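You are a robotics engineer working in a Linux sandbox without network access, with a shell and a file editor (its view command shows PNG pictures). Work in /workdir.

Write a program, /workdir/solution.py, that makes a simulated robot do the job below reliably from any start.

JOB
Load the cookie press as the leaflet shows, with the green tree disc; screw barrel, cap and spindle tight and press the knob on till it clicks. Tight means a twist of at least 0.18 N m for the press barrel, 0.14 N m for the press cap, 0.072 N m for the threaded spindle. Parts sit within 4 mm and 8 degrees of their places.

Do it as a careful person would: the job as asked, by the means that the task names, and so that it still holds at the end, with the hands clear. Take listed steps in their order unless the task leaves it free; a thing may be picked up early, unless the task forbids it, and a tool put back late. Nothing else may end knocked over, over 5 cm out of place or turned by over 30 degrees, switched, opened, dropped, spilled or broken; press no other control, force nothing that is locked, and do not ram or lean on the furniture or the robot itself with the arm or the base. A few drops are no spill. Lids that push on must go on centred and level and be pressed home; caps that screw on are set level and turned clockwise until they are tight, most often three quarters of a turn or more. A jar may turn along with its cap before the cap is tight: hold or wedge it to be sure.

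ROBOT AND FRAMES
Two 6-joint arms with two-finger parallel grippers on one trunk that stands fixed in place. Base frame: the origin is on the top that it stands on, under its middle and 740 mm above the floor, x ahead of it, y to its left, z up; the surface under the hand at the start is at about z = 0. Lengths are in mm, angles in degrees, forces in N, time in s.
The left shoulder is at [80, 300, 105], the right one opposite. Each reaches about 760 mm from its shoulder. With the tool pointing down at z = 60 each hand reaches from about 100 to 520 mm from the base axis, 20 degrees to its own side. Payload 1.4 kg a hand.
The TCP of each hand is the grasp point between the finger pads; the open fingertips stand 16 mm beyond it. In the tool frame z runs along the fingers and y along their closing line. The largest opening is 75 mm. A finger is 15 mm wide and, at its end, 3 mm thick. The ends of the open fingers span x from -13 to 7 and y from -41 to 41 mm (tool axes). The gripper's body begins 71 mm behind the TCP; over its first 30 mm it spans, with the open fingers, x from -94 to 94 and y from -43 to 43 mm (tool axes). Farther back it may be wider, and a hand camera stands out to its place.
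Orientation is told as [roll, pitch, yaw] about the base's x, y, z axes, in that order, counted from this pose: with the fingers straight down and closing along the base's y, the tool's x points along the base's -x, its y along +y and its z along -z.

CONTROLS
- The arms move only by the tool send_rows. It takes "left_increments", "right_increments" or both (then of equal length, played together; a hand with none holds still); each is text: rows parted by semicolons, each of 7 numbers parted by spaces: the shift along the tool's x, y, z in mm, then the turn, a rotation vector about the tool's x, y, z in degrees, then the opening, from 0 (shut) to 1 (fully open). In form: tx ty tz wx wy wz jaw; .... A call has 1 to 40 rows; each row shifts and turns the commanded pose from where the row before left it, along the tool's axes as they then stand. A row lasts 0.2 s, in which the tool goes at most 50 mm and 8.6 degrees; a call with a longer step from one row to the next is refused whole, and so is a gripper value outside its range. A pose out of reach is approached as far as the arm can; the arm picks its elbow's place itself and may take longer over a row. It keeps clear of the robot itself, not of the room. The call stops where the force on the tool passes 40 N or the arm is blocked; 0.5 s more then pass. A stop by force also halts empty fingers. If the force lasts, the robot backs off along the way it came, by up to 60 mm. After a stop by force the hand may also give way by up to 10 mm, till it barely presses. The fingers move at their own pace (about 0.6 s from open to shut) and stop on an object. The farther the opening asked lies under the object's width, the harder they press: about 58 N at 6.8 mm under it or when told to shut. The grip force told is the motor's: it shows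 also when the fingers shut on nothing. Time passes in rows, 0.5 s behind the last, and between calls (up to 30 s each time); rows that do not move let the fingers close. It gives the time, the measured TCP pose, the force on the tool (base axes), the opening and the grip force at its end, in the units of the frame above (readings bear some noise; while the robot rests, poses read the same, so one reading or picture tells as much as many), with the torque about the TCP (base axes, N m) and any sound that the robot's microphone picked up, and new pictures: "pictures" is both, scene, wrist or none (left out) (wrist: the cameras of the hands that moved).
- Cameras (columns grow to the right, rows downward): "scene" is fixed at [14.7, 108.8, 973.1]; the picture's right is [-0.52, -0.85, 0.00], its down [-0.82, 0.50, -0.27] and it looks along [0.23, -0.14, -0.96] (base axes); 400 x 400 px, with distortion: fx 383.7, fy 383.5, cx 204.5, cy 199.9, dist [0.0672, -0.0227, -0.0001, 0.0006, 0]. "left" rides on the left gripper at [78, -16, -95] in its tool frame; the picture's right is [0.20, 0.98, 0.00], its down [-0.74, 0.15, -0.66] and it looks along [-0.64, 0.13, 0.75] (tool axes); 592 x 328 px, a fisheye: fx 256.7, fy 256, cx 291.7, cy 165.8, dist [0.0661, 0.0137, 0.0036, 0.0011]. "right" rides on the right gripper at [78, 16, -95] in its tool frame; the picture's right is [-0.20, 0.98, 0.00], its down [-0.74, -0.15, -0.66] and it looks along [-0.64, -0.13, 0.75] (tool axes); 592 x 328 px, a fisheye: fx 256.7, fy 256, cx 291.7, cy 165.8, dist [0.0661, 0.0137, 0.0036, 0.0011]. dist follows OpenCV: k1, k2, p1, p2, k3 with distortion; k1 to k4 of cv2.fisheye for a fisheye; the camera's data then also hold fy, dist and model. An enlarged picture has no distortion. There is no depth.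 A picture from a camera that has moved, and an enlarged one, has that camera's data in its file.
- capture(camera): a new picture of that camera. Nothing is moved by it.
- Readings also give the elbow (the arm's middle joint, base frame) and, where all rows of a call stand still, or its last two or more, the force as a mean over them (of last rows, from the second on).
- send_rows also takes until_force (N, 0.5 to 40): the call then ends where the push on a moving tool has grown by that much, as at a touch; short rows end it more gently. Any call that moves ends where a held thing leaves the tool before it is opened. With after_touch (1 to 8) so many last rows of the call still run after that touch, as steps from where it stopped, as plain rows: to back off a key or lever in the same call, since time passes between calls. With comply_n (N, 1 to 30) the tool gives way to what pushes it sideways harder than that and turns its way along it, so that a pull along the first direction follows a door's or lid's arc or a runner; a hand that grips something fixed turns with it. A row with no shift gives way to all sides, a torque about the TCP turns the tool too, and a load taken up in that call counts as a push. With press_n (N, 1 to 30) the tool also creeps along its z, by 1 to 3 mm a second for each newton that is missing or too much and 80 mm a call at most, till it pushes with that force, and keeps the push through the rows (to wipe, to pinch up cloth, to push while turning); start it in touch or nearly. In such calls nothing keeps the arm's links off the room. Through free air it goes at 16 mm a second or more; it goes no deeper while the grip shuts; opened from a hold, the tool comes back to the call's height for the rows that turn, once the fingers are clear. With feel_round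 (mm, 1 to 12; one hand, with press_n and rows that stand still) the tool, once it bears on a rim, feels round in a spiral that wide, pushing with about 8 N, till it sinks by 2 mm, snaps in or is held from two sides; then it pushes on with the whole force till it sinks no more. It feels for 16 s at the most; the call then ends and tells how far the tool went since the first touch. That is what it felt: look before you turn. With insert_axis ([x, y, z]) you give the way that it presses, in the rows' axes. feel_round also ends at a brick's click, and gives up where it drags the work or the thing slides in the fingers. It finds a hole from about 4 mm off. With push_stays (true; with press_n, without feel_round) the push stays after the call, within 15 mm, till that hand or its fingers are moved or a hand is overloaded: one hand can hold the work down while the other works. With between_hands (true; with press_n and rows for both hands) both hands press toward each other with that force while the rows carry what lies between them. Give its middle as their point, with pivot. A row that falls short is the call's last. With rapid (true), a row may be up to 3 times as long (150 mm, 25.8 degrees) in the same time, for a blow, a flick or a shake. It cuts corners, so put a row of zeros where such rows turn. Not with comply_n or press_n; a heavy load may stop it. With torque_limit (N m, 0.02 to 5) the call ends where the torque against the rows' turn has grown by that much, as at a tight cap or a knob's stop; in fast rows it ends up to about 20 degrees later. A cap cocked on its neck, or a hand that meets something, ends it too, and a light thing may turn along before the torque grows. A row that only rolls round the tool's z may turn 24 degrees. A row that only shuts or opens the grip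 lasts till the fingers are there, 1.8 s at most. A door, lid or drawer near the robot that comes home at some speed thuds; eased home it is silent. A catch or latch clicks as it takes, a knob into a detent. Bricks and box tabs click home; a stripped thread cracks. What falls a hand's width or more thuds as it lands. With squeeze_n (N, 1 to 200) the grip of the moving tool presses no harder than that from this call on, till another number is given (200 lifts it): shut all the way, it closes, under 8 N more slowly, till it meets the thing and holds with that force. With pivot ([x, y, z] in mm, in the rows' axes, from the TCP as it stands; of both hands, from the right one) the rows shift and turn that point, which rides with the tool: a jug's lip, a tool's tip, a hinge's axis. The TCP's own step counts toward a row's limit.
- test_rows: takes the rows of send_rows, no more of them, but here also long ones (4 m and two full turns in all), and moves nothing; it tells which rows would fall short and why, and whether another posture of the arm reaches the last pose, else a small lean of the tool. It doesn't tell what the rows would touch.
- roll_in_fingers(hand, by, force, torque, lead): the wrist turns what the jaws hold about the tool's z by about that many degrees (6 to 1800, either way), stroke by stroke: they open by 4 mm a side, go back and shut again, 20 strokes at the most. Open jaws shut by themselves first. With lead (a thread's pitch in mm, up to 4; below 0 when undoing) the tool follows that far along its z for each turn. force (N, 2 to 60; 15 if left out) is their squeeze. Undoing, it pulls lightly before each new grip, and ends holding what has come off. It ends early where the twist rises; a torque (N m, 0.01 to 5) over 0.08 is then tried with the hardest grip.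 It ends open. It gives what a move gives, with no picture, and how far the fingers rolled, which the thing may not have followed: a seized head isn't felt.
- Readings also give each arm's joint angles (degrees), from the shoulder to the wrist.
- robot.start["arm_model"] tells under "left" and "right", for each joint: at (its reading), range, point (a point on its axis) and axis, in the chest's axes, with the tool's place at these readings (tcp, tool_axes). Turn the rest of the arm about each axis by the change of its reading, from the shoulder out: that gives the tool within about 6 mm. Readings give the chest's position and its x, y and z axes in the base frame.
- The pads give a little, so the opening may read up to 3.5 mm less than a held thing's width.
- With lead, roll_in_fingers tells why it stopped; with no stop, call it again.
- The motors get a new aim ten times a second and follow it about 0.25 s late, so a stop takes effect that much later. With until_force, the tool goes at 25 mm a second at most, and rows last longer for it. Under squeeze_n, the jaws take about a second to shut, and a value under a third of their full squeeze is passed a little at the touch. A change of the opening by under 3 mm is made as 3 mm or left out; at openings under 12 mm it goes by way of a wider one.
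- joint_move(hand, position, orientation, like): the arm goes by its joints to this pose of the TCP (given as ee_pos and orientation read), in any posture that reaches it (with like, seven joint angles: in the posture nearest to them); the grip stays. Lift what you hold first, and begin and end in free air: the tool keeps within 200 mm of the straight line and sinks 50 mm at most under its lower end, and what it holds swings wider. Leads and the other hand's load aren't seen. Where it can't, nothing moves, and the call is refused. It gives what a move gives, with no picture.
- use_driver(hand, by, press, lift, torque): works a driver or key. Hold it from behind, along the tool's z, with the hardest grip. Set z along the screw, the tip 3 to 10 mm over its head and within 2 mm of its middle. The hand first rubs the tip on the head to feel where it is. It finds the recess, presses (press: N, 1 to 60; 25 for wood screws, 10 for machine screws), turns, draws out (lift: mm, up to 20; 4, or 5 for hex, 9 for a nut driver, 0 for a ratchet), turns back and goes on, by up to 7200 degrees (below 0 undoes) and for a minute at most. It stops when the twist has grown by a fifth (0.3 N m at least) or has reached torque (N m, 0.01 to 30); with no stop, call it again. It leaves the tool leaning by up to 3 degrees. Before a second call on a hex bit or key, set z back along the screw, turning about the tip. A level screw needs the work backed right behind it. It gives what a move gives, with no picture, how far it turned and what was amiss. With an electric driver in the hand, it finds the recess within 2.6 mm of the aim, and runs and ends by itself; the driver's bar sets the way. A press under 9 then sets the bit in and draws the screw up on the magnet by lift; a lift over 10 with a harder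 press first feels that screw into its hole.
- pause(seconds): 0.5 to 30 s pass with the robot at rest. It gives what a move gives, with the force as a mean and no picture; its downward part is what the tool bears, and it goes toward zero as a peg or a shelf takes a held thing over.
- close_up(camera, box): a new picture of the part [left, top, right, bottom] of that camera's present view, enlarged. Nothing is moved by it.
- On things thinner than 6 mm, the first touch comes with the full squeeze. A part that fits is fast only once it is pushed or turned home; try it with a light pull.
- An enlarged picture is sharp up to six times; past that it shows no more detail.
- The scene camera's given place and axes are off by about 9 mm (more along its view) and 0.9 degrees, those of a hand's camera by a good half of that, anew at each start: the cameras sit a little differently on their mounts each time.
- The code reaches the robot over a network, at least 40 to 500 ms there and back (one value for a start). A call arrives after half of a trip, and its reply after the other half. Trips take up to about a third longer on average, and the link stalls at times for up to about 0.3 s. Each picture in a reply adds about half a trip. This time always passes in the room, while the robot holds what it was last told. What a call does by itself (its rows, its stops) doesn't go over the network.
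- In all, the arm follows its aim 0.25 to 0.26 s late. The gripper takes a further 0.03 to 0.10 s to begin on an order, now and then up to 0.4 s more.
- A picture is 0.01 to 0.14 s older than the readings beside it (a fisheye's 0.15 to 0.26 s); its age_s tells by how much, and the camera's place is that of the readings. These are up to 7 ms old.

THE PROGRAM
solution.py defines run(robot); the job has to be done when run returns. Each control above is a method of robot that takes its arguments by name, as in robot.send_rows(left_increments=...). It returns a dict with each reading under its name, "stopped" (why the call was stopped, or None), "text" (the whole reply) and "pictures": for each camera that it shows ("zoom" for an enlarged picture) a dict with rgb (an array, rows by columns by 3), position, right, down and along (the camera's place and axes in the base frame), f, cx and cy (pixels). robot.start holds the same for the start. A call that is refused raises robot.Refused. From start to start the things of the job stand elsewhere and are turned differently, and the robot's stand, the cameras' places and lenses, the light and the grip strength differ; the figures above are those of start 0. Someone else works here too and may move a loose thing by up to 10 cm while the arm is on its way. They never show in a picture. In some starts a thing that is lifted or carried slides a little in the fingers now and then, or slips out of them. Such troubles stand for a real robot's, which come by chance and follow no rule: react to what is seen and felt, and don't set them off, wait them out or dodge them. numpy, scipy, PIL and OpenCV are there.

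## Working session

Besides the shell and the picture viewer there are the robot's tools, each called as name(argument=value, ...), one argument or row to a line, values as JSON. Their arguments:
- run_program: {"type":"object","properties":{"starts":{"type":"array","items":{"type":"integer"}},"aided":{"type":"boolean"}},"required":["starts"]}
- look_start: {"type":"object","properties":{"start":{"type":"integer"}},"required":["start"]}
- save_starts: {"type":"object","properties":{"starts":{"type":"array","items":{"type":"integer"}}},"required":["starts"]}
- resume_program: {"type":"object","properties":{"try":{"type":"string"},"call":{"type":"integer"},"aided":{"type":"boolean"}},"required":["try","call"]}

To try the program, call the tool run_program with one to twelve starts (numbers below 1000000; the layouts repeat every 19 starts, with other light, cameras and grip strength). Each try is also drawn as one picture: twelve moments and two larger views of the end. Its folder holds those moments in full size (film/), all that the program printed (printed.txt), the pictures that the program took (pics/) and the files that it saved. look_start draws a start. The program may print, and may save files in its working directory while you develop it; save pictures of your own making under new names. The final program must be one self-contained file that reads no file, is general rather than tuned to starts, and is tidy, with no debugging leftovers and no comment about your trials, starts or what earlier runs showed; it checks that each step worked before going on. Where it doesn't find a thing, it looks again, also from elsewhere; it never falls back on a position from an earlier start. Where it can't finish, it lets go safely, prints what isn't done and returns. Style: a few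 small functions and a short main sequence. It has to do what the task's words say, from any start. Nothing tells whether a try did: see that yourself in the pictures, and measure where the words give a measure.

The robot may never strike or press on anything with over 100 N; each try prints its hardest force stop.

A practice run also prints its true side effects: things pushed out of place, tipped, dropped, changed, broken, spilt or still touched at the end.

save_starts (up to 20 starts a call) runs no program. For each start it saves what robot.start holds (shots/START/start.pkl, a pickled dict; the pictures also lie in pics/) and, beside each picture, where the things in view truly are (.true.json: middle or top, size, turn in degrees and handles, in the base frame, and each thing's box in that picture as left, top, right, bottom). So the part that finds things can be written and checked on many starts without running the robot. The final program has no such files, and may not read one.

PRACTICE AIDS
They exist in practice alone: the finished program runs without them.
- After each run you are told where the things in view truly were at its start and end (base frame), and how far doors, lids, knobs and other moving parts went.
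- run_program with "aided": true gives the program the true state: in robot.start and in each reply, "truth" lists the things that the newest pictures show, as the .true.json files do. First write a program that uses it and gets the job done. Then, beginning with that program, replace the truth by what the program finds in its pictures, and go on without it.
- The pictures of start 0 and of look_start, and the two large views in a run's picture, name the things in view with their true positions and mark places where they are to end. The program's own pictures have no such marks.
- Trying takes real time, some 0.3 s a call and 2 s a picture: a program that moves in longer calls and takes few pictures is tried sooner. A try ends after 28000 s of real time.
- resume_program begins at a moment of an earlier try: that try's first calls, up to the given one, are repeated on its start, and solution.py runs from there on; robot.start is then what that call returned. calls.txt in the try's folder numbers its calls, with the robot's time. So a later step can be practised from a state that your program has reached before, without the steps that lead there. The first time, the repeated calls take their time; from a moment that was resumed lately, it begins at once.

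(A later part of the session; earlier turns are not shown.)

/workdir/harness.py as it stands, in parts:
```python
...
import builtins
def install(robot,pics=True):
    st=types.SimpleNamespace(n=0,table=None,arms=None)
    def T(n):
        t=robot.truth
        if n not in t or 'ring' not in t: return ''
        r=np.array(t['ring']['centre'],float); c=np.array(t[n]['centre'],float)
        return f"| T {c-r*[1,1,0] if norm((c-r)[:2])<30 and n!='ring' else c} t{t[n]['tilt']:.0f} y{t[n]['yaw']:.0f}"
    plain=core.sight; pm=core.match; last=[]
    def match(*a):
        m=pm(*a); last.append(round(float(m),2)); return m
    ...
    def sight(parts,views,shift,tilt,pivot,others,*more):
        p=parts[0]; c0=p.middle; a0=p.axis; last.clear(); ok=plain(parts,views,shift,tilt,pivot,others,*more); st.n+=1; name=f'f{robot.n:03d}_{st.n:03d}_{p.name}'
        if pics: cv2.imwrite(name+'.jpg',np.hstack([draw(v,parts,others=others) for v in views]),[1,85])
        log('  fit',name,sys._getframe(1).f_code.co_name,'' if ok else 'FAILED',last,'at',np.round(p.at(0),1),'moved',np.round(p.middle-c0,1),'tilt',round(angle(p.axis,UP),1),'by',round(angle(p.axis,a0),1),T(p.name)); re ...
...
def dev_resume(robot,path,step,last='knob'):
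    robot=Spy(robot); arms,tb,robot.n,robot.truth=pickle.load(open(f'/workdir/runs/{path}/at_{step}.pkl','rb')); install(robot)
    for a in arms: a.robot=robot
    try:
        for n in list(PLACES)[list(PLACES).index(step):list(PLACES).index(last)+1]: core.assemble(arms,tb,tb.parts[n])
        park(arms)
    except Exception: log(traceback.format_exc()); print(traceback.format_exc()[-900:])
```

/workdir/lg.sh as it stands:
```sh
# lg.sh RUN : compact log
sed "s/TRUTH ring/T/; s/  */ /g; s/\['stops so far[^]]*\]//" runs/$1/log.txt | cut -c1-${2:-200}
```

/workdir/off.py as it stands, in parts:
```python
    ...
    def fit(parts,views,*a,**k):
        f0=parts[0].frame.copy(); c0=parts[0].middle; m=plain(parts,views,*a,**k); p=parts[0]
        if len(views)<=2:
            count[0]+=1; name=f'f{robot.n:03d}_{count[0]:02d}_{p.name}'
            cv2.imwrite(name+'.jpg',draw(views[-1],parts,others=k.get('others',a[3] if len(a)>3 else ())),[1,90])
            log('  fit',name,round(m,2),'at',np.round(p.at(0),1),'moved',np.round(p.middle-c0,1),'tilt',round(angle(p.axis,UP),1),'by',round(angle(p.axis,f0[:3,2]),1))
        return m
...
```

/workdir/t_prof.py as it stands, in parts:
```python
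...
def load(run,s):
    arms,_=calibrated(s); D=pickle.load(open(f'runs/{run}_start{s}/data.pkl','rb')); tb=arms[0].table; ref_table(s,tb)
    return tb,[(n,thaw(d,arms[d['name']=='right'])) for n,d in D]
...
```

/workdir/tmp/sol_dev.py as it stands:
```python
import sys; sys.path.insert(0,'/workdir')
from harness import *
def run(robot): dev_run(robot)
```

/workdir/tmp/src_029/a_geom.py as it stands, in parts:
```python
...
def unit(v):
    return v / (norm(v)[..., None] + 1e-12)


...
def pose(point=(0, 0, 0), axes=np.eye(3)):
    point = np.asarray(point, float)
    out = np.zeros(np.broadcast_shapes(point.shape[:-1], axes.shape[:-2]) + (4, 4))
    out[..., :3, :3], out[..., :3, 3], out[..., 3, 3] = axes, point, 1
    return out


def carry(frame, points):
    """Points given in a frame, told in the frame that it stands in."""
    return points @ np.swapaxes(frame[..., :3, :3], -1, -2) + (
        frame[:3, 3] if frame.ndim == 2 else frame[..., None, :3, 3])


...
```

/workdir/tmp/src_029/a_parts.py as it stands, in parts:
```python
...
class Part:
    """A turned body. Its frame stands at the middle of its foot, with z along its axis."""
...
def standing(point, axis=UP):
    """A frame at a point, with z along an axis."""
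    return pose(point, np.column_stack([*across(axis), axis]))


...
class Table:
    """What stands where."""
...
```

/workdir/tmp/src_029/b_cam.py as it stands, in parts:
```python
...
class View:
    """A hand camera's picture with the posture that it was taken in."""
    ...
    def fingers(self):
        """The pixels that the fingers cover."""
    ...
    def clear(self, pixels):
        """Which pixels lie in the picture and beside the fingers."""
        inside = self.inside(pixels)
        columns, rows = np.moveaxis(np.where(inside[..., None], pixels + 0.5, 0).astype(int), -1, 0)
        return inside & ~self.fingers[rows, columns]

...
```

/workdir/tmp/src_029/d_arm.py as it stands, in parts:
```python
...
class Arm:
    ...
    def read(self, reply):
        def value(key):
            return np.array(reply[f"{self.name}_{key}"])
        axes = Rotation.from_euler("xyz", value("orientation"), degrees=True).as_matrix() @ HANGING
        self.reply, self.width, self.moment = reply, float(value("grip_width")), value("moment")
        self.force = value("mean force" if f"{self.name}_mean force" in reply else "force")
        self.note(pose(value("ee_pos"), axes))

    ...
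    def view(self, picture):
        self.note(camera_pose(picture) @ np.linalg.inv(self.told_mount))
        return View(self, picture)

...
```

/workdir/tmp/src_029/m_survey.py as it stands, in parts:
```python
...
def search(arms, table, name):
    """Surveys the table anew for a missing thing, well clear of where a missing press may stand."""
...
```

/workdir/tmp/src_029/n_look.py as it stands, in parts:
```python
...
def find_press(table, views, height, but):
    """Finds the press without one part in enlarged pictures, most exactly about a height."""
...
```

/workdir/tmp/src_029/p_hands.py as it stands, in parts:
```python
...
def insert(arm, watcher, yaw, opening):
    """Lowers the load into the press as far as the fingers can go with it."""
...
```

```bash
cd /workdir; for d in runs/028_start* runs/029_start*; do awk -v d=$d '/>> put_in.*barrel/{p=1; n=0} p&&/<< look/{a[n++]=$0} p&&(/<< vantages/&&n>0||/>> withdraw/){print substr(d,6), a[n-2]; print "           ", a[n-1]; p=0}' $d/log.txt; done | sed 's/<< look//; s/  */ /g; s/ y-*[0-9]*$//' | paste - - | cut -c1-230
```

```text
028_start21 True est [-0.5 -0.1 27.3] drift [-1.9 -0.7 -2.7] | T [-3. -5. 77.] t2	 True est [-3. -1.2 16.2] drift [-3.7 0.6 1.7] | T [-3. -6. 76.] t5
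028_start23 True est [-0.6 -0.1 27.6] drift [ 4.1 -6.3 -0.2] | T [-2. -1. 81.] t1	 True est [ 0.5 0.1 15.7] drift [ 5.2 -5.9 0. ] | T [ 0. 0. 70.] t1
028_start27 True est [-2. 0.3 24.8] drift [ 2.1 -0.8 -2.5] | T [-2. 1. 78.] t1	 True est [-0.2 -1.1 15.5] drift [ 2.6 3.2 -3.9] | T [-1. 0. 70.] t1
028_start28 True est [-0.3 -0.5 28.7] drift [ 1.4 -1.9 -3.7] | T [-2. -1. 82.] t2	 True est [-0.2 -0.6 14.6] drift [ 0. 0.2 -4. ] | T [-2. 1. 71.] t2
028_start30 True est [ 0.4 0.5 25.5] drift [ 2.1 2.1 -2.2] | T [ 0. -1. 79.] t1	 True est [-0.3 -0.2 15.8] drift [ 2.8 0.9 -1.9] | T [-1. 0. 70.] t1
028_start31 True est [-0.1 0.8 26.7] drift [-0.6 -1.1 -0.9] | T [-1. 0. 79.] t0	 True est [-0.5 2.6 15.7] drift [-0.9 -3.5 -1. ] | T [ 0. 0. 70.] t0
028_start32 True est [-0.7 0.2 27.5] drift [ 1.3 0.3 -3.4] | T [-1. 1. 81.] t1	 True est [-1.5 0.3 15.2] drift [-0.1 0.3 -3.6] | T [ 0. 1. 70.] t1
028_start33 	 True est [-3. 2.8 43.2] drift [ 0.3 5.1 -0.5] | T [ 18. -10. 151.] t145
028_start33 True est [ 2.2 6.3 35.2] drift [-1. 11.6 4.8] | T [ 20. -15. 144.] t146	 False est [-2.8 -7.4 24.2] drift [-0.4 12.8 4. ] | T [ 13. -19. 136.] t148
028_start33 	 True est [14.7 20.1 43.4] drift [-8.7 -1.9 5.9] | T [189. 14. 173.] t144
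028_start33 True est [ 1. 4.4 44.4] drift [ 1.5 -13.3 16.3] | T [197. 20. 182.] t160	 True est [ 8.8 -17.1 29. ] drift [ 1.5 -13.3 16.3] | T [200. 18. 163.] t160
028_start33 True est [-1.8 4.7 13.4] drift [ 1.8 -11.6 14.4] | T [196. 22. 161.] t153	 True est [-2. 4.2 14. ] drift [ 1.9 -11.8 14.6] | T [196. 23. 161.] t152
028_start33 True est [-0.1 0.9 25.8] drift [ 1.3 5.6 -1.8] | T [-1. 1. 79.] t1	 True est [ 0. -0.6 16.6] drift [ 0.5 5.6 -2.3] | T [-1. 0. 70.] t1
029_start34 True est [ 0.2 0.4 27.3] drift [-0.5 -6.9 -4.1] | T [-1. -1. 79.] t1	 True est [ 0.3 -0.9 15.5] drift [-0. -9.2 -5.2] | T [ 0. 0. 70.] t1
029_start35 True est [ 0.9 0.6 28.3] drift [ 3.3 0.6 -1.8] | T [-1. 0. 81.] t2	 True est [ 2.6 0.1 18.8] drift [-0.1 -0.7 -3.6] | T [ 1. 0. 74.] t3
029_start35 True est [-0.3 0.6 28.2] drift [-3.2 1.1 -4.8] | T [-1. 1. 81.] t1	 True est [-1.2 -0. 15.7] drift [-4. 1.2 -5.3] | T [ 0. 0. 70.] t1
029_start36 True est [ 1.6 0.7 26. ] drift [ 3.5 -7.9 -2.9] | T [ 1. 0. 79.] t1	 True est [-1.7 -0.9 15.6] drift [ 7. -6.4 -3.5] | T [ 0. 0. 70.] t0
029_start37 	 False est [-0.7 1. 40.8] drift [-1. 2.5 -9.7] | T [-3. -2. 97.] t1
029_start37 	 False est [ 2.3 -4.8 46.8] drift [ 1.6 -0.1 -4.5] | T [ -3. 15. 111.] t3
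029_start37 True est [-3.8 -1.9 25.8] drift [3.6 0.8 1.9] | T [-1. 4. 83.] t4	 True est [-2.7 -0.9 15.3] drift [4.4 1.1 2.8] | T [-2. 4. 74.] t4
029_start37 True est [ 0.1 -0.7 27.2] drift [-0.4 -0.5 -7. ] | T [-1. 0. 81.] t1	 True est [ 0. -1.3 15.7] drift [ 1.7 -3.1 -7.9] | T [-1. 0. 70.] t1
029_start38 True est [-0.7 -0. 27.3] drift [ 4.8 -6. -2.4] | T [-2. 0. 80.] t1	 True est [-0.6 -0.3 14.6] drift [ 8.5 -3.6 -4.5] | T [ 0. 0. 70.] t0
029_start39 True est [ 0.9 -0.8 27.8] drift [-4.7 -1.2 -4.3] | T [ 0. -1. 81.] t2	 True est [-2.5 0.6 14. ] drift [-6.7 0.3 -3.7] | T [-2. 0. 70.] t2
029_start40 True est [ 0.2 0.4 26.4] drift [ 2.4 4.3 -2.8] | T [ 1. 0. 80.] t2	 True est [ 0.3 -1.5 16. ] drift [ 4.3 4.7 -1.4] | T [ 2. -1. 70.] t3
029_start41 True est [-0.6 0.3 26.2] drift [ 2.6 -0.8 -2. ] | T [-1. 0. 79.] t1	 True est [-0.1 -0.2 16.4] drift [ 2.1 -0.3 -3.1] | T [-1. -1. 70.] t1
029_start42 True est [ 0.5 0.9 25.6] drift [ 5.3 -4.6 -0.6] | T [-2. -1. 80.] t1	 True est [ 1.4 1. 14.4] drift [ 6.6 -4.1 -1.4] | T [ 0. -1. 70.] t1
029_start43 True est [-0.2 -0.4 26.9] drift [ 4.1 -0.7 -4.6] | T [ 0. -1. 80.] t1	 True est [-0.5 0.3 16.4] drift [ 2.6 -2.4 -4.4] | T [-2. -1. 70.] t1
029_start44 True est [ 0.5 0.8 26.3] drift [ 2.6 -1.5 -1.4] | T [ 0. 0. 80.] t1	 True est [-0.2 0.2 16.2] drift [ 1.2 -0.6 -2.8] | T [-1. -1. 70.] t1
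029_start45 	 
029_start45 True est [ 0.2 0.6 28.2] drift [-2.1 6.1 -0.8] | T [ 0. 3. 81.] t3	 True est [-1.4 0.8 15.3] drift [-0.4 -0. -1.6] | T [ 0. 2. 70.] t2
```

```bash
cd /workdir; cat > t_ins.py <<'E'
import glob,re,sys,numpy as np
from collections import defaultdict
out=defaultdict(list)
for f in sorted(sum([glob.glob(f'runs/{r}_start*/log.txt') for r in sys.argv[1:]],[])):
    L=open(f).read().split('\n'); part=None
    for i,l in enumerate(L):
        if l.startswith('>> put_in'): part=l.split()[3]; last=None; F=None
        if part and l.startswith(' #') and ' n' in l:
            m=re.search(r'F \[([^\]]*)\]',l); Fn=float(m.group(1).split(',')[2])
        if part and l.startswith('<< look') and L[i+1].startswith('<< astray'): last=L[i+1]; F=Fn
        if part and last and (l.startswith('<< vantages') or l.startswith('>> withdraw') or l.startswith('<< stroke')):
            a=re.findall(r'\[([^\]]*)\]',last); e=np.array(a[0].split(),float); t=a[1].split() if len(a)>1 else ['0']*3
            out[part].append(f"{f.split('start')[1][:-8]}:{e[0]:.1f}/{e[1]:.1f}/{e[2]:.1f}/F{F:.0f}/z{float(t[2]):.0f}"); part=None
for p,v in out.items(): print(p,*v)
E
python t_ins.py 028 029
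```

```text
disc 21:0.5/0.6/0.5/F-2/z30 23:0.9/2.1/0.3/F1/z32 27:0.9/1.1/0.6/F-2/z30 28:0.5/-1.3/0.3/F-3/z28 30:0.6/0.5/0.4/F-0/z30 31:0.7/0.5/0.2/F-0/z32 32:0.8/0.4/0.4/F-1/z30 33:0.7/0.0/0.9/F-0/z29 34:0.9/0.5/0.8/F1/z31 35:0.5/-0.1/0.5/F-2/z29 36:0.5/-0.1/0.7/F-0/z29 37:0.5/-1.4/0.1/F-1/z28 38:0.7/-2.8/0.2/F1/z27 39:1.7/-0.8/0.3/F1/z28 40:1.0/-0.0/0.1/F-0/z30 41:2.8/0.3/2.2/F-1/z31 42:0.4/-0.1/0.4/F0/z30 43:0.9/0.5/0.1/F2/z31 44:0.6/0.7/0.4/F-2/z30 45:0.7/-0.2/0.6/F-2/z29
barrel 21:3.2/-1.2/3.6/F9/z76 23:0.5/-1.7/0.3/F2/z70 27:1.1/-1.9/0.7/F4/z70 28:0.6/-2.8/0.7/F6/z71 30:0.4/-1.6/0.3/F3/z70 31:2.6/-1.7/1.0/F5/z70 32:1.5/-2.2/1.0/F4/z70 33:4.1/16.2/0.4/F3/z151 33:6.7/8.2/2.1/F-1/z144 33:24.9/16.4/17.3/F1/z173 33:19.2/2.0/10.1/F-2/z163 33:4.6/-3.4/0.8/F-13/z161 33:0.6/-0.8/0.4/F6/z70 34:0.9/-1.9/0.3/F4/z70 35:2.6/1.4/1.3/F7/z74 35:1.2/-1.7/0.8/F4/z70 36:1.9/-1.8/0.8/F4/z70 37:2.8/-2.1/1.3/F3/z74 37:1.3/-1.7/1.7/F3/z70 38:0.7/-2.8/0.8/F5/z70 39:2.6/-3.4/0.6/F5/z70 40:1.5/-1.4/0.8/F4/z70 41:0.3/-1.0/0.3/F5/z70 42:1.7/-3.0/0.4/F1/z70 43:0.5/-1.0/0.8/F7/z70 44:0.3/-1.2/0.4/F4/z70 45:1.6/-2.1/1.4/F6/z70
dough 21:0.5/0.8/0.9/F1/z95 23:2.3/-0.8/0.7/F2/z103 28:1.9/1.8/1.1/F2/z100 30:2.2/-0.7/0.2/F1/z99 31:1.1/-1.8/0.2/F2/z97 32:3.3/-2.8/2.8/F1/z95 33:0.8/-1.1/0.5/F2/z96 34:1.6/1.5/0.0/F2/z98 35:1.6/-2.2/0.3/F2/z96 36:4.5/-2.0/1.3/F2/z94 37:3.6/-0.4/0.5/F1/z98 38:3.6/2.0/2.6/F3/z146 38:3.2/-1.2/1.3/F2/z101 39:1.1/-0.5/0.4/F2/z100 40:1.0/1.8/0.6/F2/z99 41:3.3/0.7/2.9/F1/z146 41:1.9/0.4/1.4/F3/z92 42:2.0/-3.7/0.2/F2/z98 43:2.7/-1.3/0.8/F2/z99 44:2.1/0.9/1.4/F2/z100 45:1.1/-2.7/1.2/F2/z97
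piston 21:3.0/-3.1/0.6/F2/z106 23:1.5/-0.6/0.9/F3/z104 28:1.0/-1.1/6.1/F3/z102 30:1.0/0.3/1.6/F2/z103 31:1.2/1.0/2.5/F2/z105 33:0.6/-0.7/0.8/F3/z102 34:1.6/-2.8/2.0/F3/z102 35:2.1/0.9/3.4/F2/z104 36:1.8/-0.6/7.7/F4/z102 37:0.6/-0.9/0.2/F3/z103 38:1.3/-1.0/0.8/F2/z105 39:0.5/-1.5/0.7/F3/z102 40:1.6/-2.2/1.9/F3/z102 41:3.1/-2.4/1.7/F3/z103 42:1.5/-2.6/1.4/F3/z102 43:1.1/-1.1/0.4/F3/z116 43:1.1/-1.4/0.3/F3/z115 43:1.4/-1.4/1.2/F3/z102 44:0.9/-1.0/0.6/F3/z102 45:2.8/-3.5/1.8/F3/z101
cap 21:1.2/-1.5/0.9/F7/z123 23:1.0/-1.7/0.4/F9/z123 28:1.5/0.6/0.4/F8/z123 30:1.2/0.9/0.1/F3/z123 31:1.2/-0.1/0.3/F8/z123 33:0.8/-0.4/0.4/F9/z123 34:1.1/-1.0/0.8/F3/z123 35:1.1/-0.8/0.9/F3/z123 36:1.7/-1.1/0.4/F2/z124 37:1.6/-1.6/0.3/F5/z123 38:1.2/-1.4/0.4/F6/z123 39:1.2/-0.9/0.9/F6/z123 40:1.6/-0.6/0.3/F8/z123 41:0.8/-1.1/0.7/F4/z123 42:1.2/-1.3/0.8/F7/z123 43:1.3/-1.7/0.1/F4/z123 44:1.2/-2.3/0.2/F4/z123 45:1.1/-0.9/1.0/F9/z123
spindle 21:0.6/-0.6/0.3/F9/z182 23:0.7/-1.5/0.3/F7/z182 28:0.3/1.2/0.4/F6/z182 30:0.5/-0.5/0.3/F11/z182 31:0.7/-0.5/0.4/F11/z182 33:0.8/-0.1/0.9/F8/z182 34:0.6/-0.0/0.3/F9/z182 35:0.7/-0.6/0.5/F9/z182 36:1.2/-0.7/0.9/F6/z182 37:0.3/1.4/0.4/F9/z182 38:0.7/-3.5/0.6/F7/z182 39:0.4/0.9/0.4/F7/z182 40:0.9/-0.5/0.4/F8/z182 41:0.8/0.1/0.1/F7/z182 42:0.4/-0.6/0.1/F4/z190 43:0.0/-0.2/0.2/F10/z182 44:0.8/-1.4/0.4/F11/z182 44:2.5/0.9/0.4/F1/z187 45:0.3/-0.3/0.5/F11/z182
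knob 21:0.8/0.3/0.7/F5/z220 23:0.5/-0.1/0.4/F6/z220 28:0.9/-0.5/1.2/F3/z220 30:0.4/-0.1/0.5/F7/z220 31:0.4/0.2/0.5/F5/z220 33:0.3/0.2/1.3/F4/z220 34:0.2/-0.3/0.9/F4/z220 35:0.3/-0.0/0.9/F6/z220 36:0.2/0.1/0.4/F2/z220 37:0.3/-0.2/0.3/F4/z220 39:0.2/0.1/0.8/F5/z220 40:0.3/-0.0/0.1/F7/z220 41:0.8/-0.3/0.3/F7/z219 42:0.6/-0.1/0.3/F5/z220 43:0.8/-0.8/1.0/F4/z220 44:0.1/-0.1/0.2/F2/z220 45:0.7/0.0/0.4/F6/z220
```

```bash
cd /workdir; sh lg.sh 029_start37 170 | grep -v "^ #" | awk '/>> assemble.*BARREL/{p=1} p' | head -42
```

```text
>> assemble 82 BARREL cpu 62
<< vantages right score 14.6
<< vantages left score 17.3
 fit f085_024_barrel find_near [0.4, 0.43] at [271.1 -36.7 30.8] moved [-0.4 0.2 4.7] tilt 84.7 by 2.9 | T [305. -1. 30.] t98 y-160
<< rim_edge 21.8 0.23
<< rim_edge 21 0.43
<< tell_ends axis [-0.53 -0.84 -0.09] | T [305. -1. 30.] t98 y-160
<< stance right score 14.5 pitch -55 aside False
<< stance right score 14.5 pitch -55 aside False
 fit f089_025_barrel find_near [0.4, 0.4] at [327.6 55.1 39.6] moved [ 2. 2.9 -3.4] tilt 98.0 by 3.0 | T [305. -1. 30.] t98 y-160
 fit f095_026_barrel measure_load [0.32, 0.31] at [328.5 55.7 87.9] moved [2.2 1.8 0.2] tilt 97.3 by 0.3 | T [305. -1. 78.] t97 y-162
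<< take right w 46.6 | T [305. -1. 78.] t97 y-162
>> put_in 95 barrel right
<< astray [ 2.1 24.5 0.8] | T [-3. -1. 98.] t2 y-43
<< vantages left score 13.7
<< watcher left dist 246 slant 59 ease 22 side 24
 fit f099_027_ring register [0.27, 0.32] at [195.5 -77.5 7. ] moved [-0.4 -3.4 1.1] tilt 2.6 by 2.6 | T [200. -79. 11.] t0 y-67
 fit f099_028_barrel measure_load [0.25, 0.25] at [195.4 -72.8 44.4] moved [-0.3 1.6 -2.6] tilt 0.8 by 1.7 | T [-3. -2. 97.] t1 y-43
 fit f099_029_barrel register [0.28, 0.39] at [196. -72.7 53.2] moved [0.2 1.5 8.8] tilt 0.8 by 1.5 | T [-3. -2. 97.] t1 y-43
 fit f099_030_ring find_press FAILED [0.23, 0.23] at [196.1 -73.7 3.6] moved [0. 0. 0.] tilt 0.0 by 0.0 | T [200. -79. 11.] t0 y-67
<< look False est [-0.7 1. 40.8] drift [-1. 2.5 -9.7] | T [-3. -2. 97.] t1 y-43
!! barrel: the press is not where it should be
>> withdraw 100 left
>> withdraw 100 right
>> search 102 press
<< find cross disc 0.17
<< find star disc 0.13
<< find knob 0.09
<< find cap 0.19
<< find ring 0.10
<< find dough 0.24
<< find piston 0.14
<< find spindle 0.19
<< chart disc [194. -56. 26.] t0 cross disc [180. 43. 26.] t1 star disc [170. 167. 25.] t2 knob [ 193. -295. 21.] t2 cap [ 298. -180. 24.] t5 ring [194. -56. 26.] t0 doug
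>> put_in 137 barrel right
<< astray [ 2.6 26.5 0.5] | T [ -3. 15. 111.] t3 y-44
<< vantages left score 12.0
<< watcher left dist 237 slant 60 ease 26 side 37
 fit f142_031_ring register [0.25, 0.29] at [195.2 -77.2 6.6] moved [ 1.8 -20.9 -8.6] tilt 1.9 by 1.9 | T [200. -79. 11.] t0 y-67
 fit f142_032_barrel measure_load [0.29, 0.29] at [195.9 -60.8 61.9] moved [ 0.4 -1.8 2.9] tilt 2.5 by 2.1 | T [ -3. 15. 111.] t3 y-44
 fit f142_033_barrel register [0.15, 0.39] at [191.9 -41.2 75.5] moved [-3.9 19.8 13.5] tilt 2.8 by 0.3 | T [ -3. 15. 111.] t3 y-44
 fit f142_034_ring find_press FAILED [0.14, 0.25] at [193.6 -56. 15.2] moved [0. 0. 0.] tilt 0.0 by 0.0 | T [200. -79. 11.] t0 y-67
```

```bash
cd /workdir/runs/029_start37; python ../../mont.py ../../tmp/m.png 2 0.6 f089_025_barrel.jpg f095_026_barrel.jpg f099_027_ring.jpg f099_029_barrel.jpg; python -c "
import cv2
for f in ['f089_025_barrel.jpg','f099_028_barrel.jpg']: print(cv2.imread(f).shape)"; cd ..; python ../mont.py ../tmp/m2.png 1 0.8 029_start37/f099_028_barrel.jpg
```

```text
(592, 592, 3)
(592, 1184, 3)
```

View /workdir/tmp/m.png

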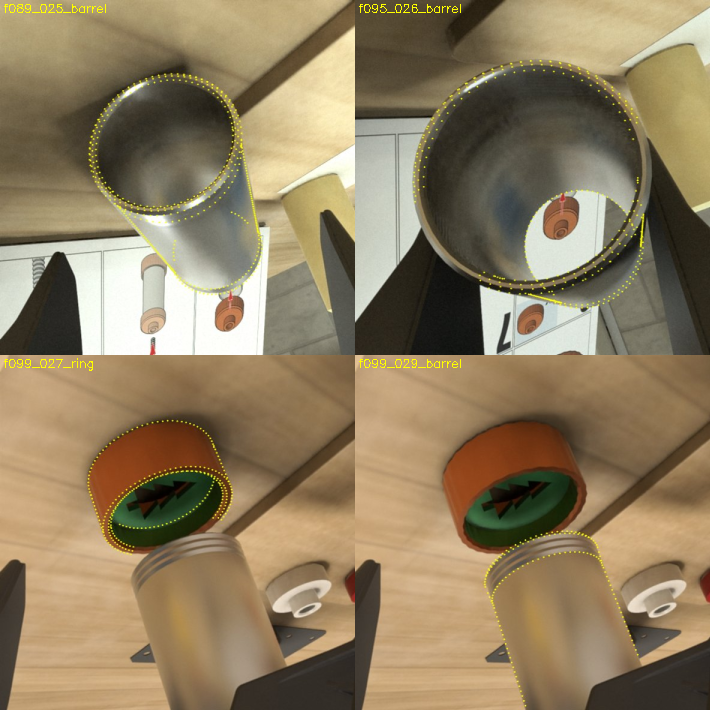

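View /workdir/tmp/m2.png

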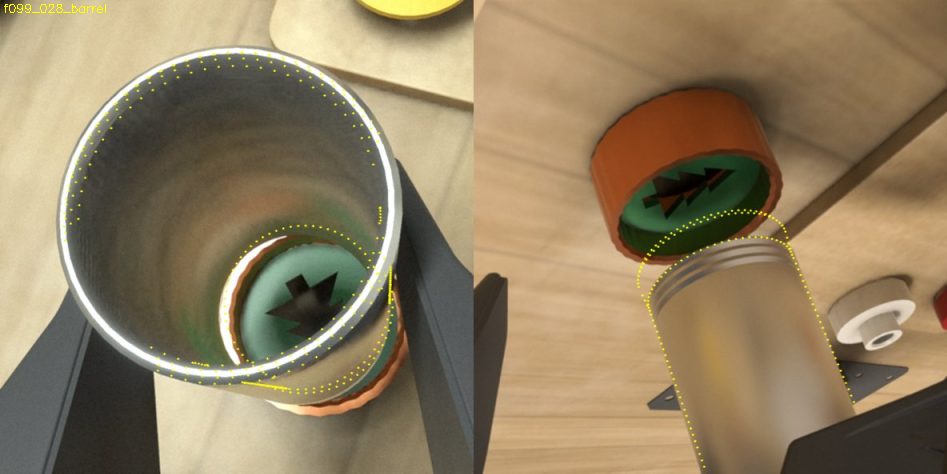

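```bash
cd /workdir; python - <<'E'
s=open('harness.py').read()
s=s.replace("""p=parts[0]; c0=p.middle; a0=p.axis; last.clear(); ok=plain(parts,views,shift,tilt,pivot,others,*more); st.n+=1; name=f'f{robot.n:03d}_{st.n:03d}_{p.name}'
""","""p=parts[0]; c0=p.middle; a0=p.axis; last.clear(); before=[(b.name,b.frame,b.dent) for b in parts]; ok=plain(parts,views,shift,tilt,pivot,others,*more); st.n+=1; name=f'f{robot.n:03d}_{st.n:03d}_{p.name}'
        if pics: pickle.dump(([pack(v) for v in views],before,shift,tilt,pivot,[(b.name,b.frame) for b in others if b.name.split()[-1] in SECTIONS and b not in parts],more,sys._getframe(1).f_code.co_name,robot.truth,p.frame),open(name+'.pkl','wb'))
""")
s=s.replace("def install(","""def pack(v):
    d={k:x for k,x in v.__dict__.items() if k not in ('tones','arm','other','rgb','fingers')}
    d['jpg']=cv2.imencode('.jpg',v.rgb,[1,95,cv2.IMWRITE_JPEG_SAMPLING_FACTOR,cv2.IMWRITE_JPEG_SAMPLING_FACTOR_444])[1]; d['mask']=cv2.imencode('.png',v.fingers.astype(np.uint8))[1]; return d
def unpack(f):
    vs,before,shift,tilt,pivot,others,more,caller,T,after=pickle.load(open(f,'rb')); views=[]
    for d in vs:
        v=View.__new__(View); v.__dict__.update(d); v.rgb=cv2.imdecode(d['jpg'],1); v.fingers=cv2.imdecode(d['mask'],0)>0; views.append(v)
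    parts=[Part(n,frame=f) for n,f,_ in before]
    for p,b in zip(parts,before): p.dent=b[2]
    return types.SimpleNamespace(parts=parts,views=views,shift=shift,tilt=tilt,pivot=pivot,others=[Part(n,frame=f) for n,f in others],more=more,caller=caller,T=T,after=after)
def install(""")
open('harness.py','w').write(s)
E
cat > solution.py <<'E'
import sys; sys.path.insert(0,'/workdir')
from harness import *
def run(robot):
    def stop(*a): raise KeyError
    core.withdraw=stop; core.screw=stop
    dev_resume(robot,'029_start37','barrel','barrel')
E
df -h /workdir | tail -1; du -sh runs
```

```text
/dev/vda        252G   11G   71G  13% /
7.9G	runs
```

resume_program(
  try="029_start37",
  call=82,
  aided=true,
)

```text
start 37: the program ran to its end; ended at 378 s after 30 calls; force stops 0; side effects: press barrel is still touched; picture: runs/032_start37/film.png
truly, at the start (base frame, mm): press nose ring middle [200.0, -79.0, 11.0], turned -67.0 degrees; tree disc middle [184.0, 101.0, 23.0], turned -87.0 degrees; chilled dough log middle [315.0, 141.0, 47.0], turned -4.0 degrees; press barrel middle [305.0, -1.0, 30.0], turned -160.0 degrees; press cap middle [300.0, -187.0, 21.0], turned -166.0 degrees; threaded spindle middle [290.0, -300.0, 62.0], turned -90.0 degrees; press knob middle [190.0, -300.0, 18.0], turned -90.0 degrees; parts board middle [240.0, -250.0, 18.0], turned -90.0 degrees; star disc middle [181.0, 163.0, 23.0], turned -87.0 degrees; disc board middle [239.0, 103.0, 11.0], turned -87.0 degrees; leaflet middle [489.0, -8.0, 133.0], turned -86.0 degrees; cross disc middle [187.0, 39.0, 23.0], turned -87.0 degrees
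truly, at the end (base frame, mm): press nose ring middle [200.0, -79.0, 11.0], turned -67.0 degrees; tree disc middle [200.0, -79.0, 11.0], turned -129.0 degrees; chilled dough log middle [315.0, 141.0, 47.0], turned -4.0 degrees; piston middle [162.0, -238.0, 19.0], turned -19.0 degrees; press barrel middle [196.0, -83.0, 75.0], turned -50.0 degrees; press cap middle [300.0, -187.0, 21.0], turned -166.0 degrees; threaded spindle middle [290.0, -300.0, 62.0], turned -90.0 degrees; press knob middle [190.0, -300.0, 18.0], turned -90.0 degrees; cross disc middle [187.0, 39.0, 23.0], turned -87.0 degrees; parts board middle [240.0, -250.0, 18.0], turned -90.0 degrees; disc board middle [239.0, 104.0, 11.0], turned -87.0 degrees; star disc middle [181.0, 163.0, 23.0], turned -87.0 degrees; leaflet middle [489.0, -8.0, 133.0], turned -86.0 degrees
barrel: the press is not where it should be
^^^^^^^^^^^^^^^^^^^^^^^^^^^^^^^^^^^^^^^^^^^^^^^^^^^^^^^^^^^^^^^^^^
  File "/workdir/core.py", line 1493, in line_up
    raise Missing("press")
core.Missing: the press is not where it should be

During handling of the above exception, another exception occurred:

Traceback (most recent call last):
  File "/workdir/harness.py", line 86, in dev_resume
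    for n in list(PLACES)[list(PLACES).index(step):list(PLACES).index(last)+1]: core.assemble(arms,tb,tb.parts[n])
                                                                                ~~~~~~~~~~~~~^^^^^^^^^^^^^^^^^^^^^
  File "/workdir/harness.py", line 35, in g
    r=f(*a,**k)
  File "/workdir/core.py", line 1695, in assemble
    withdraw(arm)
    ~~~~~~~~^^^^^
  File "/workdir/harness.py", line 35, in g
    r=f(*a,**k)
  File "solution.py", line 4, in stop
    def stop(*a): raise KeyError
                  ^^^^^^^^^^^^^^
KeyError
```

```bash
cd /workdir; cp tmp/sol_dev.py solution.py; ls runs/032_start37/*.pkl; cat > t_ax.py <<'E'
from harness import *
for f in sys.argv[1:]:
    c=unpack(f); p=c.parts[0]; print(f,c.caller,len(c.views),'after',round(match([Part(p.name,frame=c.after)],c.views,c.others,3),2))
    line=unit(c.views[0].eye-Part(p.name,frame=c.after).at(p.height)); start=p.frame
    for d in (-6,-3,0,3,6,9,12):
        p.frame=pose(d*line)@c.after; t=time.time()
        fit([p],c.views,c.shift,c.tilt,p.frame@np.linalg.inv(start)@c.pivot,c.others,(0.5,0.25,0.12))
        print('  ',d,np.round((p.at(p.height)-Part(p.name,frame=c.after).at(p.height))@line,1),np.round((p.at(0)-start[:3,3])@start[:3,:3],1),[round(match([p],[v],c.others,3),2) for v in c.views],round(time.time()-t,2))
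E
OMP_NUM_THREADS=1 python t_ax.py $(ls runs/032_start37/f*barrel.pkl | head -4)
```

```text
runs/032_start37/at_barrel.pkl
runs/032_start37/f085_001_barrel.pkl
runs/032_start37/f089_002_barrel.pkl
runs/032_start37/f095_003_barrel.pkl
runs/032_start37/f101_004_ring.pkl
runs/032_start37/f101_005_barrel.pkl
runs/032_start37/f101_006_barrel.pkl
runs/032_start37/f101_007_ring.pkl
runs/032_start37/f106_008_ring.pkl
runs/032_start37/f106_009_barrel.pkl
runs/032_start37/f106_010_barrel.pkl
runs/032_start37/f106_011_ring.pkl
runs/032_start37/f111_012_ring.pkl
runs/032_start37/f111_013_barrel.pkl
runs/032_start37/f111_014_barrel.pkl
runs/032_start37/f111_015_ring.pkl
runs/032_start37/f085_001_barrel.pkl find_near 1 after 0.4
   -6 -0.1 [-4.3  0.3 -0.9] [np.float64(0.4)] 0.13
   -3 0.2 [-4.2  0.4 -0.6] [np.float64(0.4)] 0.13
   0 0.2 [-5.2 -1.1 -0.6] [np.float64(0.4)] 0.13
   3 1.7 [-7.1  1.6  0.8] [np.float64(0.41)] 0.13
   6 2.0 [-6.9  1.6  1. ] [np.float64(0.42)] 0.13
   9 2.0 [-7.1  1.6  1. ] [np.float64(0.42)] 0.16
   12 4.5 [-7.   1.4  2.8] [np.float64(0.39)] 0.16
runs/032_start37/f089_002_barrel.pkl find_near 1 after 0.39
   -6 -0.9 [ 0.  -1.  -5.5] [np.float64(0.39)] 0.13
   -3 -0.7 [ 0.1 -1.1 -5.4] [np.float64(0.38)] 0.14
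   0 -0.8 [ 0.  -1.1 -5.4] [np.float64(0.38)] 0.14
   3 0.7 [-2.4 -1.3 -4.1] [np.float64(0.39)] 0.13
   6 0.5 [-2.3 -1.3 -4.2] [np.float64(0.39)] 0.13
   9 0.7 [-2.4 -1.3 -4. ] [np.float64(0.39)] 0.13
   12 1.1 [-2.6 -1.2 -3.6] [np.float64(0.39)] 0.13
runs/032_start37/f095_003_barrel.pkl measure_load 1 after 0.35
   -6 -4.4 [ 3.   0.5 -4.7] [np.float64(0.31)] 0.1
   -3 -1.8 [ 1.6  0.1 -2.4] [np.float64(0.35)] 0.11
   0 -0.2 [ 1.5  0.2 -0.8] [np.float64(0.35)] 0.11
   3 0.3 [ 1.4 -0.1 -0.2] [np.float64(0.35)] 0.11
   6 2.3 [1.1 0.2 1.5] [np.float64(0.36)] 0.1
   9 3.7 [ 0.8 -0.2  2.6] [np.float64(0.36)] 0.1
   12 6.1 [ 0.3 -0.1  4.7] [np.float64(0.32)] 0.1
runs/032_start37/f101_005_barrel.pkl measure_load 2 after 0.27
   -6 -1.6 [ 0.3 -0.8 -3.6] [np.float64(0.27), np.float64(0.27)] 0.17
   -3 -1.5 [ 0.3 -0.9 -3.5] [np.float64(0.27), np.float64(0.26)] 0.17
   0 0.1 [ 2.3 -2.4 -2.2] [np.float64(0.26), np.float64(0.31)] 0.17
   3 2.6 [-1.5 -0.9  0.3] [np.float64(0.32), np.float64(0.1)] 0.17
   6 5.3 [-1.5 -1.1  2.8] [np.float64(0.33), np.float64(0.16)] 0.17
   9 6.0 [-1.8 -2.   3.2] [np.float64(0.3), np.float64(0.16)] 0.16
   12 6.4 [-2.2 -3.1  3.6] [np.float64(0.29), np.float64(0.14)] 0.16
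```

```bash
cd /workdir; sh lg.sh 029_start37 330 | grep -v "^ #" | awk '/>> assemble.*BARREL/{exit} {print}' | grep -E "chart|ring|!!|MOVED" | cut -c1-330 | head -24; for d in runs/028_start* runs/029_start*; do grep -m1 "<< chart" $d/log.txt | sed 's/  */ /g; s/\[ /[/g' | grep -o -E "(ring|cap|knob|spindle) \[[^]]*\]" | awk '{printf "%s %s  ",$1,$4}'; grep -m1 "<< find ring" $d/log.txt | awk -v d=$d '{print $4, d}'; done
```

```text
<< find ring 0.17
<< chart disc [175. 105. 26.] t1 cross disc [180. 43. 26.] t2 star disc [170. 167. 25.] t2 knob [ 193. -295. 21.] t2 cap [ 299. -179. 22.] t1 ring [196. -74. 13.] t0 dough [305. 150. 48.] t0 barrel [299. 7. 31.] t82 piston [ 164. -234. 23.] t2 spindle [ 293. -292. 63.] t3
 fit f057_003_ring register [0.47, 0.46] at [195.2 -72.3 4.5] moved [-0.7 1.4 2.5] tilt 0.9 by 0.9 | T [200. -79. 11.] t0 y-67
 fit f057_006_ring find_press [0.4, 0.42] at [198.3 -76.7 3.9] moved [ 2.3 -2.5 1.9] tilt 2.5 by 2.5 | T [200. -79. 11.] t0 y-67
 fit f062_007_ring register [0.55, 0.55] at [199.8 -71.6 2.6] moved [ 1.3 4.5 -1.2] tilt 1.6 by 1.6 | T [200. -79. 11.] t0 y-67
 fit f062_010_ring find_press [0.47, 0.48] at [196.8 -75.9 3.8] moved [-1.7 0. 1.4] tilt 0.6 by 0.6 | T [200. -79. 11.] t0 y-67
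 fit f067_011_ring register [0.53, 0.54] at [197.9 -75.5 2.9] moved [ 1.2 0.3 -0.8] tilt 1.0 by 1.0 | T [200. -79. 11.] t0 y-67
 fit f067_014_ring find_press [0.47, 0.48] at [197.7 -75.3 3.7] moved [0.9 0.4 1.1] tilt 0.2 by 0.2 | T [200. -79. 11.] t0 y-67
 fit f072_015_ring register [0.55, 0.56] at [197.5 -75.3 3.7] moved [-0.2 -0.1 -0. ] tilt 0.5 by 0.5 | T [200. -79. 11.] t0 y-67
 fit f072_018_ring find_press [0.48, 0.48] at [197. -75.7 3.9] moved [-0.8 -0.5 1. ] tilt 0.3 by 0.3 | T [200. -79. 11.] t0 y-67
 fit f077_019_ring register [0.55, 0.56] at [197.1 -74.4 3.8] moved [ 0.2 1.2 -0.1] tilt 0.3 by 0.3 | T [200. -79. 11.] t0 y-67
 fit f077_022_ring find_press [0.47, 0.47] at [196.8 -75.8 4. ] moved [-0.2 -0.2 1. ] tilt 0.2 by 0.2 | T [200. -79. 11.] t0 y-67
 fit f082_023_ring find_press [0.41, 0.41] at [196.1 -73.9 5.8] moved [-0.7 1.9 2.6] tilt 0.5 by 0.5 | T [200. -79. 11.] t0 y-67
knob 22.]  cap 23.]  ring 15.]  spindle 63.]  0.20 runs/028_start21
knob 19.]  cap 16.]  ring 12.]  spindle 60.]  0.21 runs/028_start23
knob 14.]  cap 20.]  ring 11.]  spindle 60.]  0.18 runs/028_start27
knob 22.]  cap 19.]  ring 14.]  spindle 62.]  0.21 runs/028_start28
knob 22.]  cap 23.]  ring 13.]  spindle 65.]  0.21 runs/028_start30
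knob 17.]  cap 14.]  ring 9.]  spindle 61.]  0.20 runs/028_start31
knob 18.]  cap 21.]  ring 12.]  spindle 61.]  0.20 runs/028_start32
knob 14.]  cap 18.]  ring 9.]  spindle 61.]  0.22 runs/028_start33
knob 19.]  cap 19.]  ring 10.]  spindle 62.]  0.21 runs/029_start34
knob 20.]  cap 19.]  ring 11.]  spindle 61.]  0.21 runs/029_start35
knob 21.]  cap 22.]  ring 13.]  spindle 61.]  0.21 runs/029_start36
knob 21.]  cap 22.]  ring 13.]  spindle 63.]  0.17 runs/029_start37
knob 21.]  cap 21.]  ring 13.]  spindle 62.]  0.20 runs/029_start38
knob 19.]  cap 20.]  ring 12.]  spindle 61.]  0.23 runs/029_start39
knob 22.]  cap 23.]  ring 15.]  spindle 63.]  0.18 runs/029_start40
knob 20.]  cap 21.]  ring 11.]  spindle 61.]  0.18 runs/029_start41
knob 20.]  cap 16.]  ring 12.]  spindle 61.]  0.20 runs/029_start42
knob 20.]  cap 23.]  ring 14.]  spindle 63.]  0.20 runs/029_start43
knob 19.]  cap 20.]  ring 11.]  spindle 61.]  0.19 runs/029_start44
knob 18.]  cap 20.]  ring 12.]  spindle 60.]  0.23 runs/029_start45
```

```bash
cd /workdir; sh lg.sh 032_start37 170 | grep -v "^ #" | sed -n '12,36p'; cat > t_lk.py <<'E'
from harness import *
def case(f):
    c=unpack(f); part=c.parts[0]; tb=Table(); ring=next(o for o in c.others if o.name=='ring'); tb.press=[ring]; tb.top=ring.at(0)[2]
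    for o in c.others:
        if o.name=='disc': tb.add(o,10)
    return c,part,tb,ring
def reg(view,parts,point,shift,tilt,others):
    start=[p.frame for p in parts]; seen=sight(parts,[view],shift,tilt,standing(point,unit(view.eye-point)),others)
    d=start[0]@np.linalg.inv(parts[0].frame); m=match(parts,[view],others,3)
    for p,f in zip(parts,start): p.frame=f
    view.frame=d@view.frame; view.eye=view.frame[:3,3]; return f'{m:.2f} {np.round(point-carry(d,point),1)}'
for f in sys.argv[1:]:
  for first in (0,1):
    c,part,tb,ring=case(f); A,B=c.views; T=c.T; print(f,first,'true',np.array(T['barrel']['centre'])-T['ring']['centre']-[0,0,41.5],T['barrel']['tilt'])
    if first: print('  holder only',find_press(tb,[A],22,part),ring.at(0))
    for k in range(3):
        r1=reg(B,[ring],ring.at(22),3,0.5,[part,*tb.press])
        sight([part],[A,B],c.shift,c.tilt,c.pivot,tb.press); m=[round(float(match([part],[v],tb.press,3)),2) for v in (A,B)]
        r2=reg(B,[part],part.at(0),1.5,0.2,[part,*tb.press])
        ok=find_press(tb,[A,B],22,part); print('  ',r1,m,r2,ok,[round(float(match([ring],[v],[part,*tb.press],3)),2) for v in (A,B)],ring.at(0),'est',part.at(0)-ring.at(0))
E
OMP_NUM_THREADS=1 python t_lk.py runs/032_start37/f101_005_barrel.pkl runs/032_start37/f111_013_barrel.pkl
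```

```text
<< take right w 46.6 | T [306. -1. 80.] t98 y-161
>> put_in 95 barrel right
<< astray [ 1.4 26.1 0.4] | T [-2. -1. 99.] t1 y-50
<< vantages left score 14.4
<< watcher left dist 244 slant 59 ease 22 side 31
 fit f101_004_ring register [0.27, 0.32] at [195.1 -77.7 6.6] moved [-0.8 -3.6 0.7] tilt 2.4 by 2.4 | T [200. -79. 11.] t0 y-67
 fit f101_005_barrel measure_load [0.27, 0.27] at [197.8 -71.6 47.1] moved [ 0.2 1.6 -2.3] tilt 1.5 by 1.7 | T [ -2. -1. 100.] t1 y-50
 fit f101_006_barrel register [0.3, 0.39] at [197.5 -72.5 55. ] moved [-0.4 0. 8. ] tilt 0.9 by 1.0 | T [ -2. -1. 100.] t1 y-50
 fit f101_007_ring find_press [0.25, 0.25] at [195.7 -73.2 -3.2] moved [-0.4 0.5 -6.8] tilt 0.5 by 0.5 | T [200. -79. 11.] t0 y-67
<< look True est [ 2.1 1.8 50.3] drift [ 0.5 3.6 -8.4] | T [ -2. -1. 100.] t1 y-50
<< astray [ 2.7 23.3 1.5] | T [ -2. -1. 100.] t1 y-50
 fit f106_008_ring register [0.32, 0.31] at [196.8 -71.5 -1.7] moved [1.1 1.7 1.5] tilt 0.9 by 0.9 | T [200. -79. 11.] t0 y-67
 fit f106_009_barrel measure_load [0.3, 0.28] at [194.4 -73.3 22.6] moved [-0.4 0.7 -0.6] tilt 0.5 by 0.4 | T [-4. -2. 76.] t2 y-50
 fit f106_010_barrel register [0.38, 0.38] at [194.2 -73.5 22.4] moved [-0.4 -0. -0.2] tilt 0.8 by 0.3 | T [-4. -2. 76.] t2 y-50
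 fit f106_011_ring find_press [0.18, 0.27] at [194.4 -74.8 -4.6] moved [-1.1 -1.5 -7.8] tilt 0.8 by 0.8 | T [200. -79. 11.] t0 y-67
<< look True est [-0.3 1.6 27.1] drift [-0. 3.6 -9.9] | T [-4. -2. 76.] t2 y-50
<< astray [1.6 0.1 0.5] | T [-4. -2. 76.] t2 y-50
 fit f111_012_ring register [0.31, 0.31] at [195.9 -72.8 -3.2] moved [1.2 1.9 1.3] tilt 0.6 by 0.6 | T [200. -79. 11.] t0 y-67
 fit f111_013_barrel measure_load [0.29, 0.26] at [194.1 -74.3 22.1] moved [-0.5 0.3 0.4] tilt 0.6 by 0.7 | T [-4. -4. 75.] t2 y-50
 fit f111_014_barrel register [0.37, 0.38] at [194.3 -74.3 22.4] moved [-0.4 0.6 0.3] tilt 0.3 by 0.9 | T [-4. -4. 75.] t2 y-50
 fit f111_015_ring find_press FAILED [0.2, 0.2] at [194.7 -74.9 2.8] moved [0. 0. 0.] tilt 0.0 by 0.0 | T [200. -79. 11.] t0 y-67
<< look False est [-0.6 0.6 19.3] drift [ -1.5 1.8 -11.5] | T [-4. -4. 75.] t2 y-50
!! barrel: the press is not where it should be
>> withdraw 112 left
Traceback (most recent call last):
runs/032_start37/f101_005_barrel.pkl 0 true [-2.  -1.  47.5] 1
   0.31 [ 0.2  0.2 -0. ] [0.26, 0.21] 0.39 [0.6 2.1 9. ] True [0.21, 0.29] [197.73 -72.71   0.5 ] est [-0.98 -1.87 46.36]
   0.30 [-2.1 -2.7 -3.5] [0.28, 0.35] 0.38 [1.6 2.4 1.7] True [0.21, 0.31] [197.76 -72.75   0.8 ] est [-0.98 -2.1  46.86]
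   0.30 [-1.4 -2.1 -1.7] [0.28, 0.34] 0.38 [1.4 2.3 1.7] True [0.22, 0.31] [197.79 -72.79   0.91] est [-0.98 -2.04 46.77]
runs/032_start37/f101_005_barrel.pkl 1 true [-2.  -1.  47.5] 1
  holder only True [197.94 -72.88   3.52]
   0.31 [-1.8 -0.9  2.2] [0.31, 0.31] 0.38 [1.7 3.4 2.4] True [0.23, 0.32] [198.27 -72.94   3.6 ] est [-1.38 -2.8  46.68]
   0.30 [-1.7 -2.9 -2.3] [0.31, 0.32] 0.38 [1.6 3.  2.1] True [0.24, 0.32] [198.34 -72.97   3.74] est [-1.3  -2.8  46.49]
   0.30 [-1.4 -2.6 -1.9] [0.32, 0.32] 0.39 [1.5 2.9 1.9] True [0.23, 0.31] [198.35 -72.98   3.86] est [-1.21 -2.77 46.42]
runs/032_start37/f111_013_barrel.pkl 0 true [-4.  -4.  22.5] 2
   0.31 [ 0. -0. -0.] [0.27, 0.31] 0.37 [-1.4 -2.7 -1.9] True [0.22, 0.29] [193.8  -75.02  -5.43] est [ 0.24  0.78 27.6 ]
   0.32 [2.2 3.  2.8] [0.26, 0.3] 0.34 [-0.3 -0.1 -0.2] True [0.24, 0.31] [193.58 -75.21  -5.79] est [ 0.06  1.14 27.69]
   0.31 [0.5 0.3 0.4] [0.26, 0.31] 0.37 [-1.7 -3.5 -2.4] True [0.24, 0.29] [193.57 -73.88  -5.46] est [-0.27  0.26 27.18]
runs/032_start37/f111_013_barrel.pkl 1 true [-4.  -4.  22.5] 2
  holder only False [194.73 -74.87  -4.57]
   0.31 [ 0. -0. -0.] [0.27, 0.31] 0.37 [-1.4 -2.7 -1.9] True [0.22, 0.29] [193.8  -75.02  -5.43] est [ 0.24  0.78 27.6 ]
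   0.32 [2.2 3.  2.8] [0.26, 0.3] 0.34 [-0.3 -0.1 -0.2] True [0.24, 0.31] [193.58 -75.21  -5.79] est [ 0.06  1.14 27.69]
   0.31 [0.5 0.3 0.4] [0.26, 0.31] 0.37 [-1.7 -3.5 -2.4] True [0.24, 0.29] [193.57 -73.88  -5.46] est [-0.27  0.26 27.18]
```

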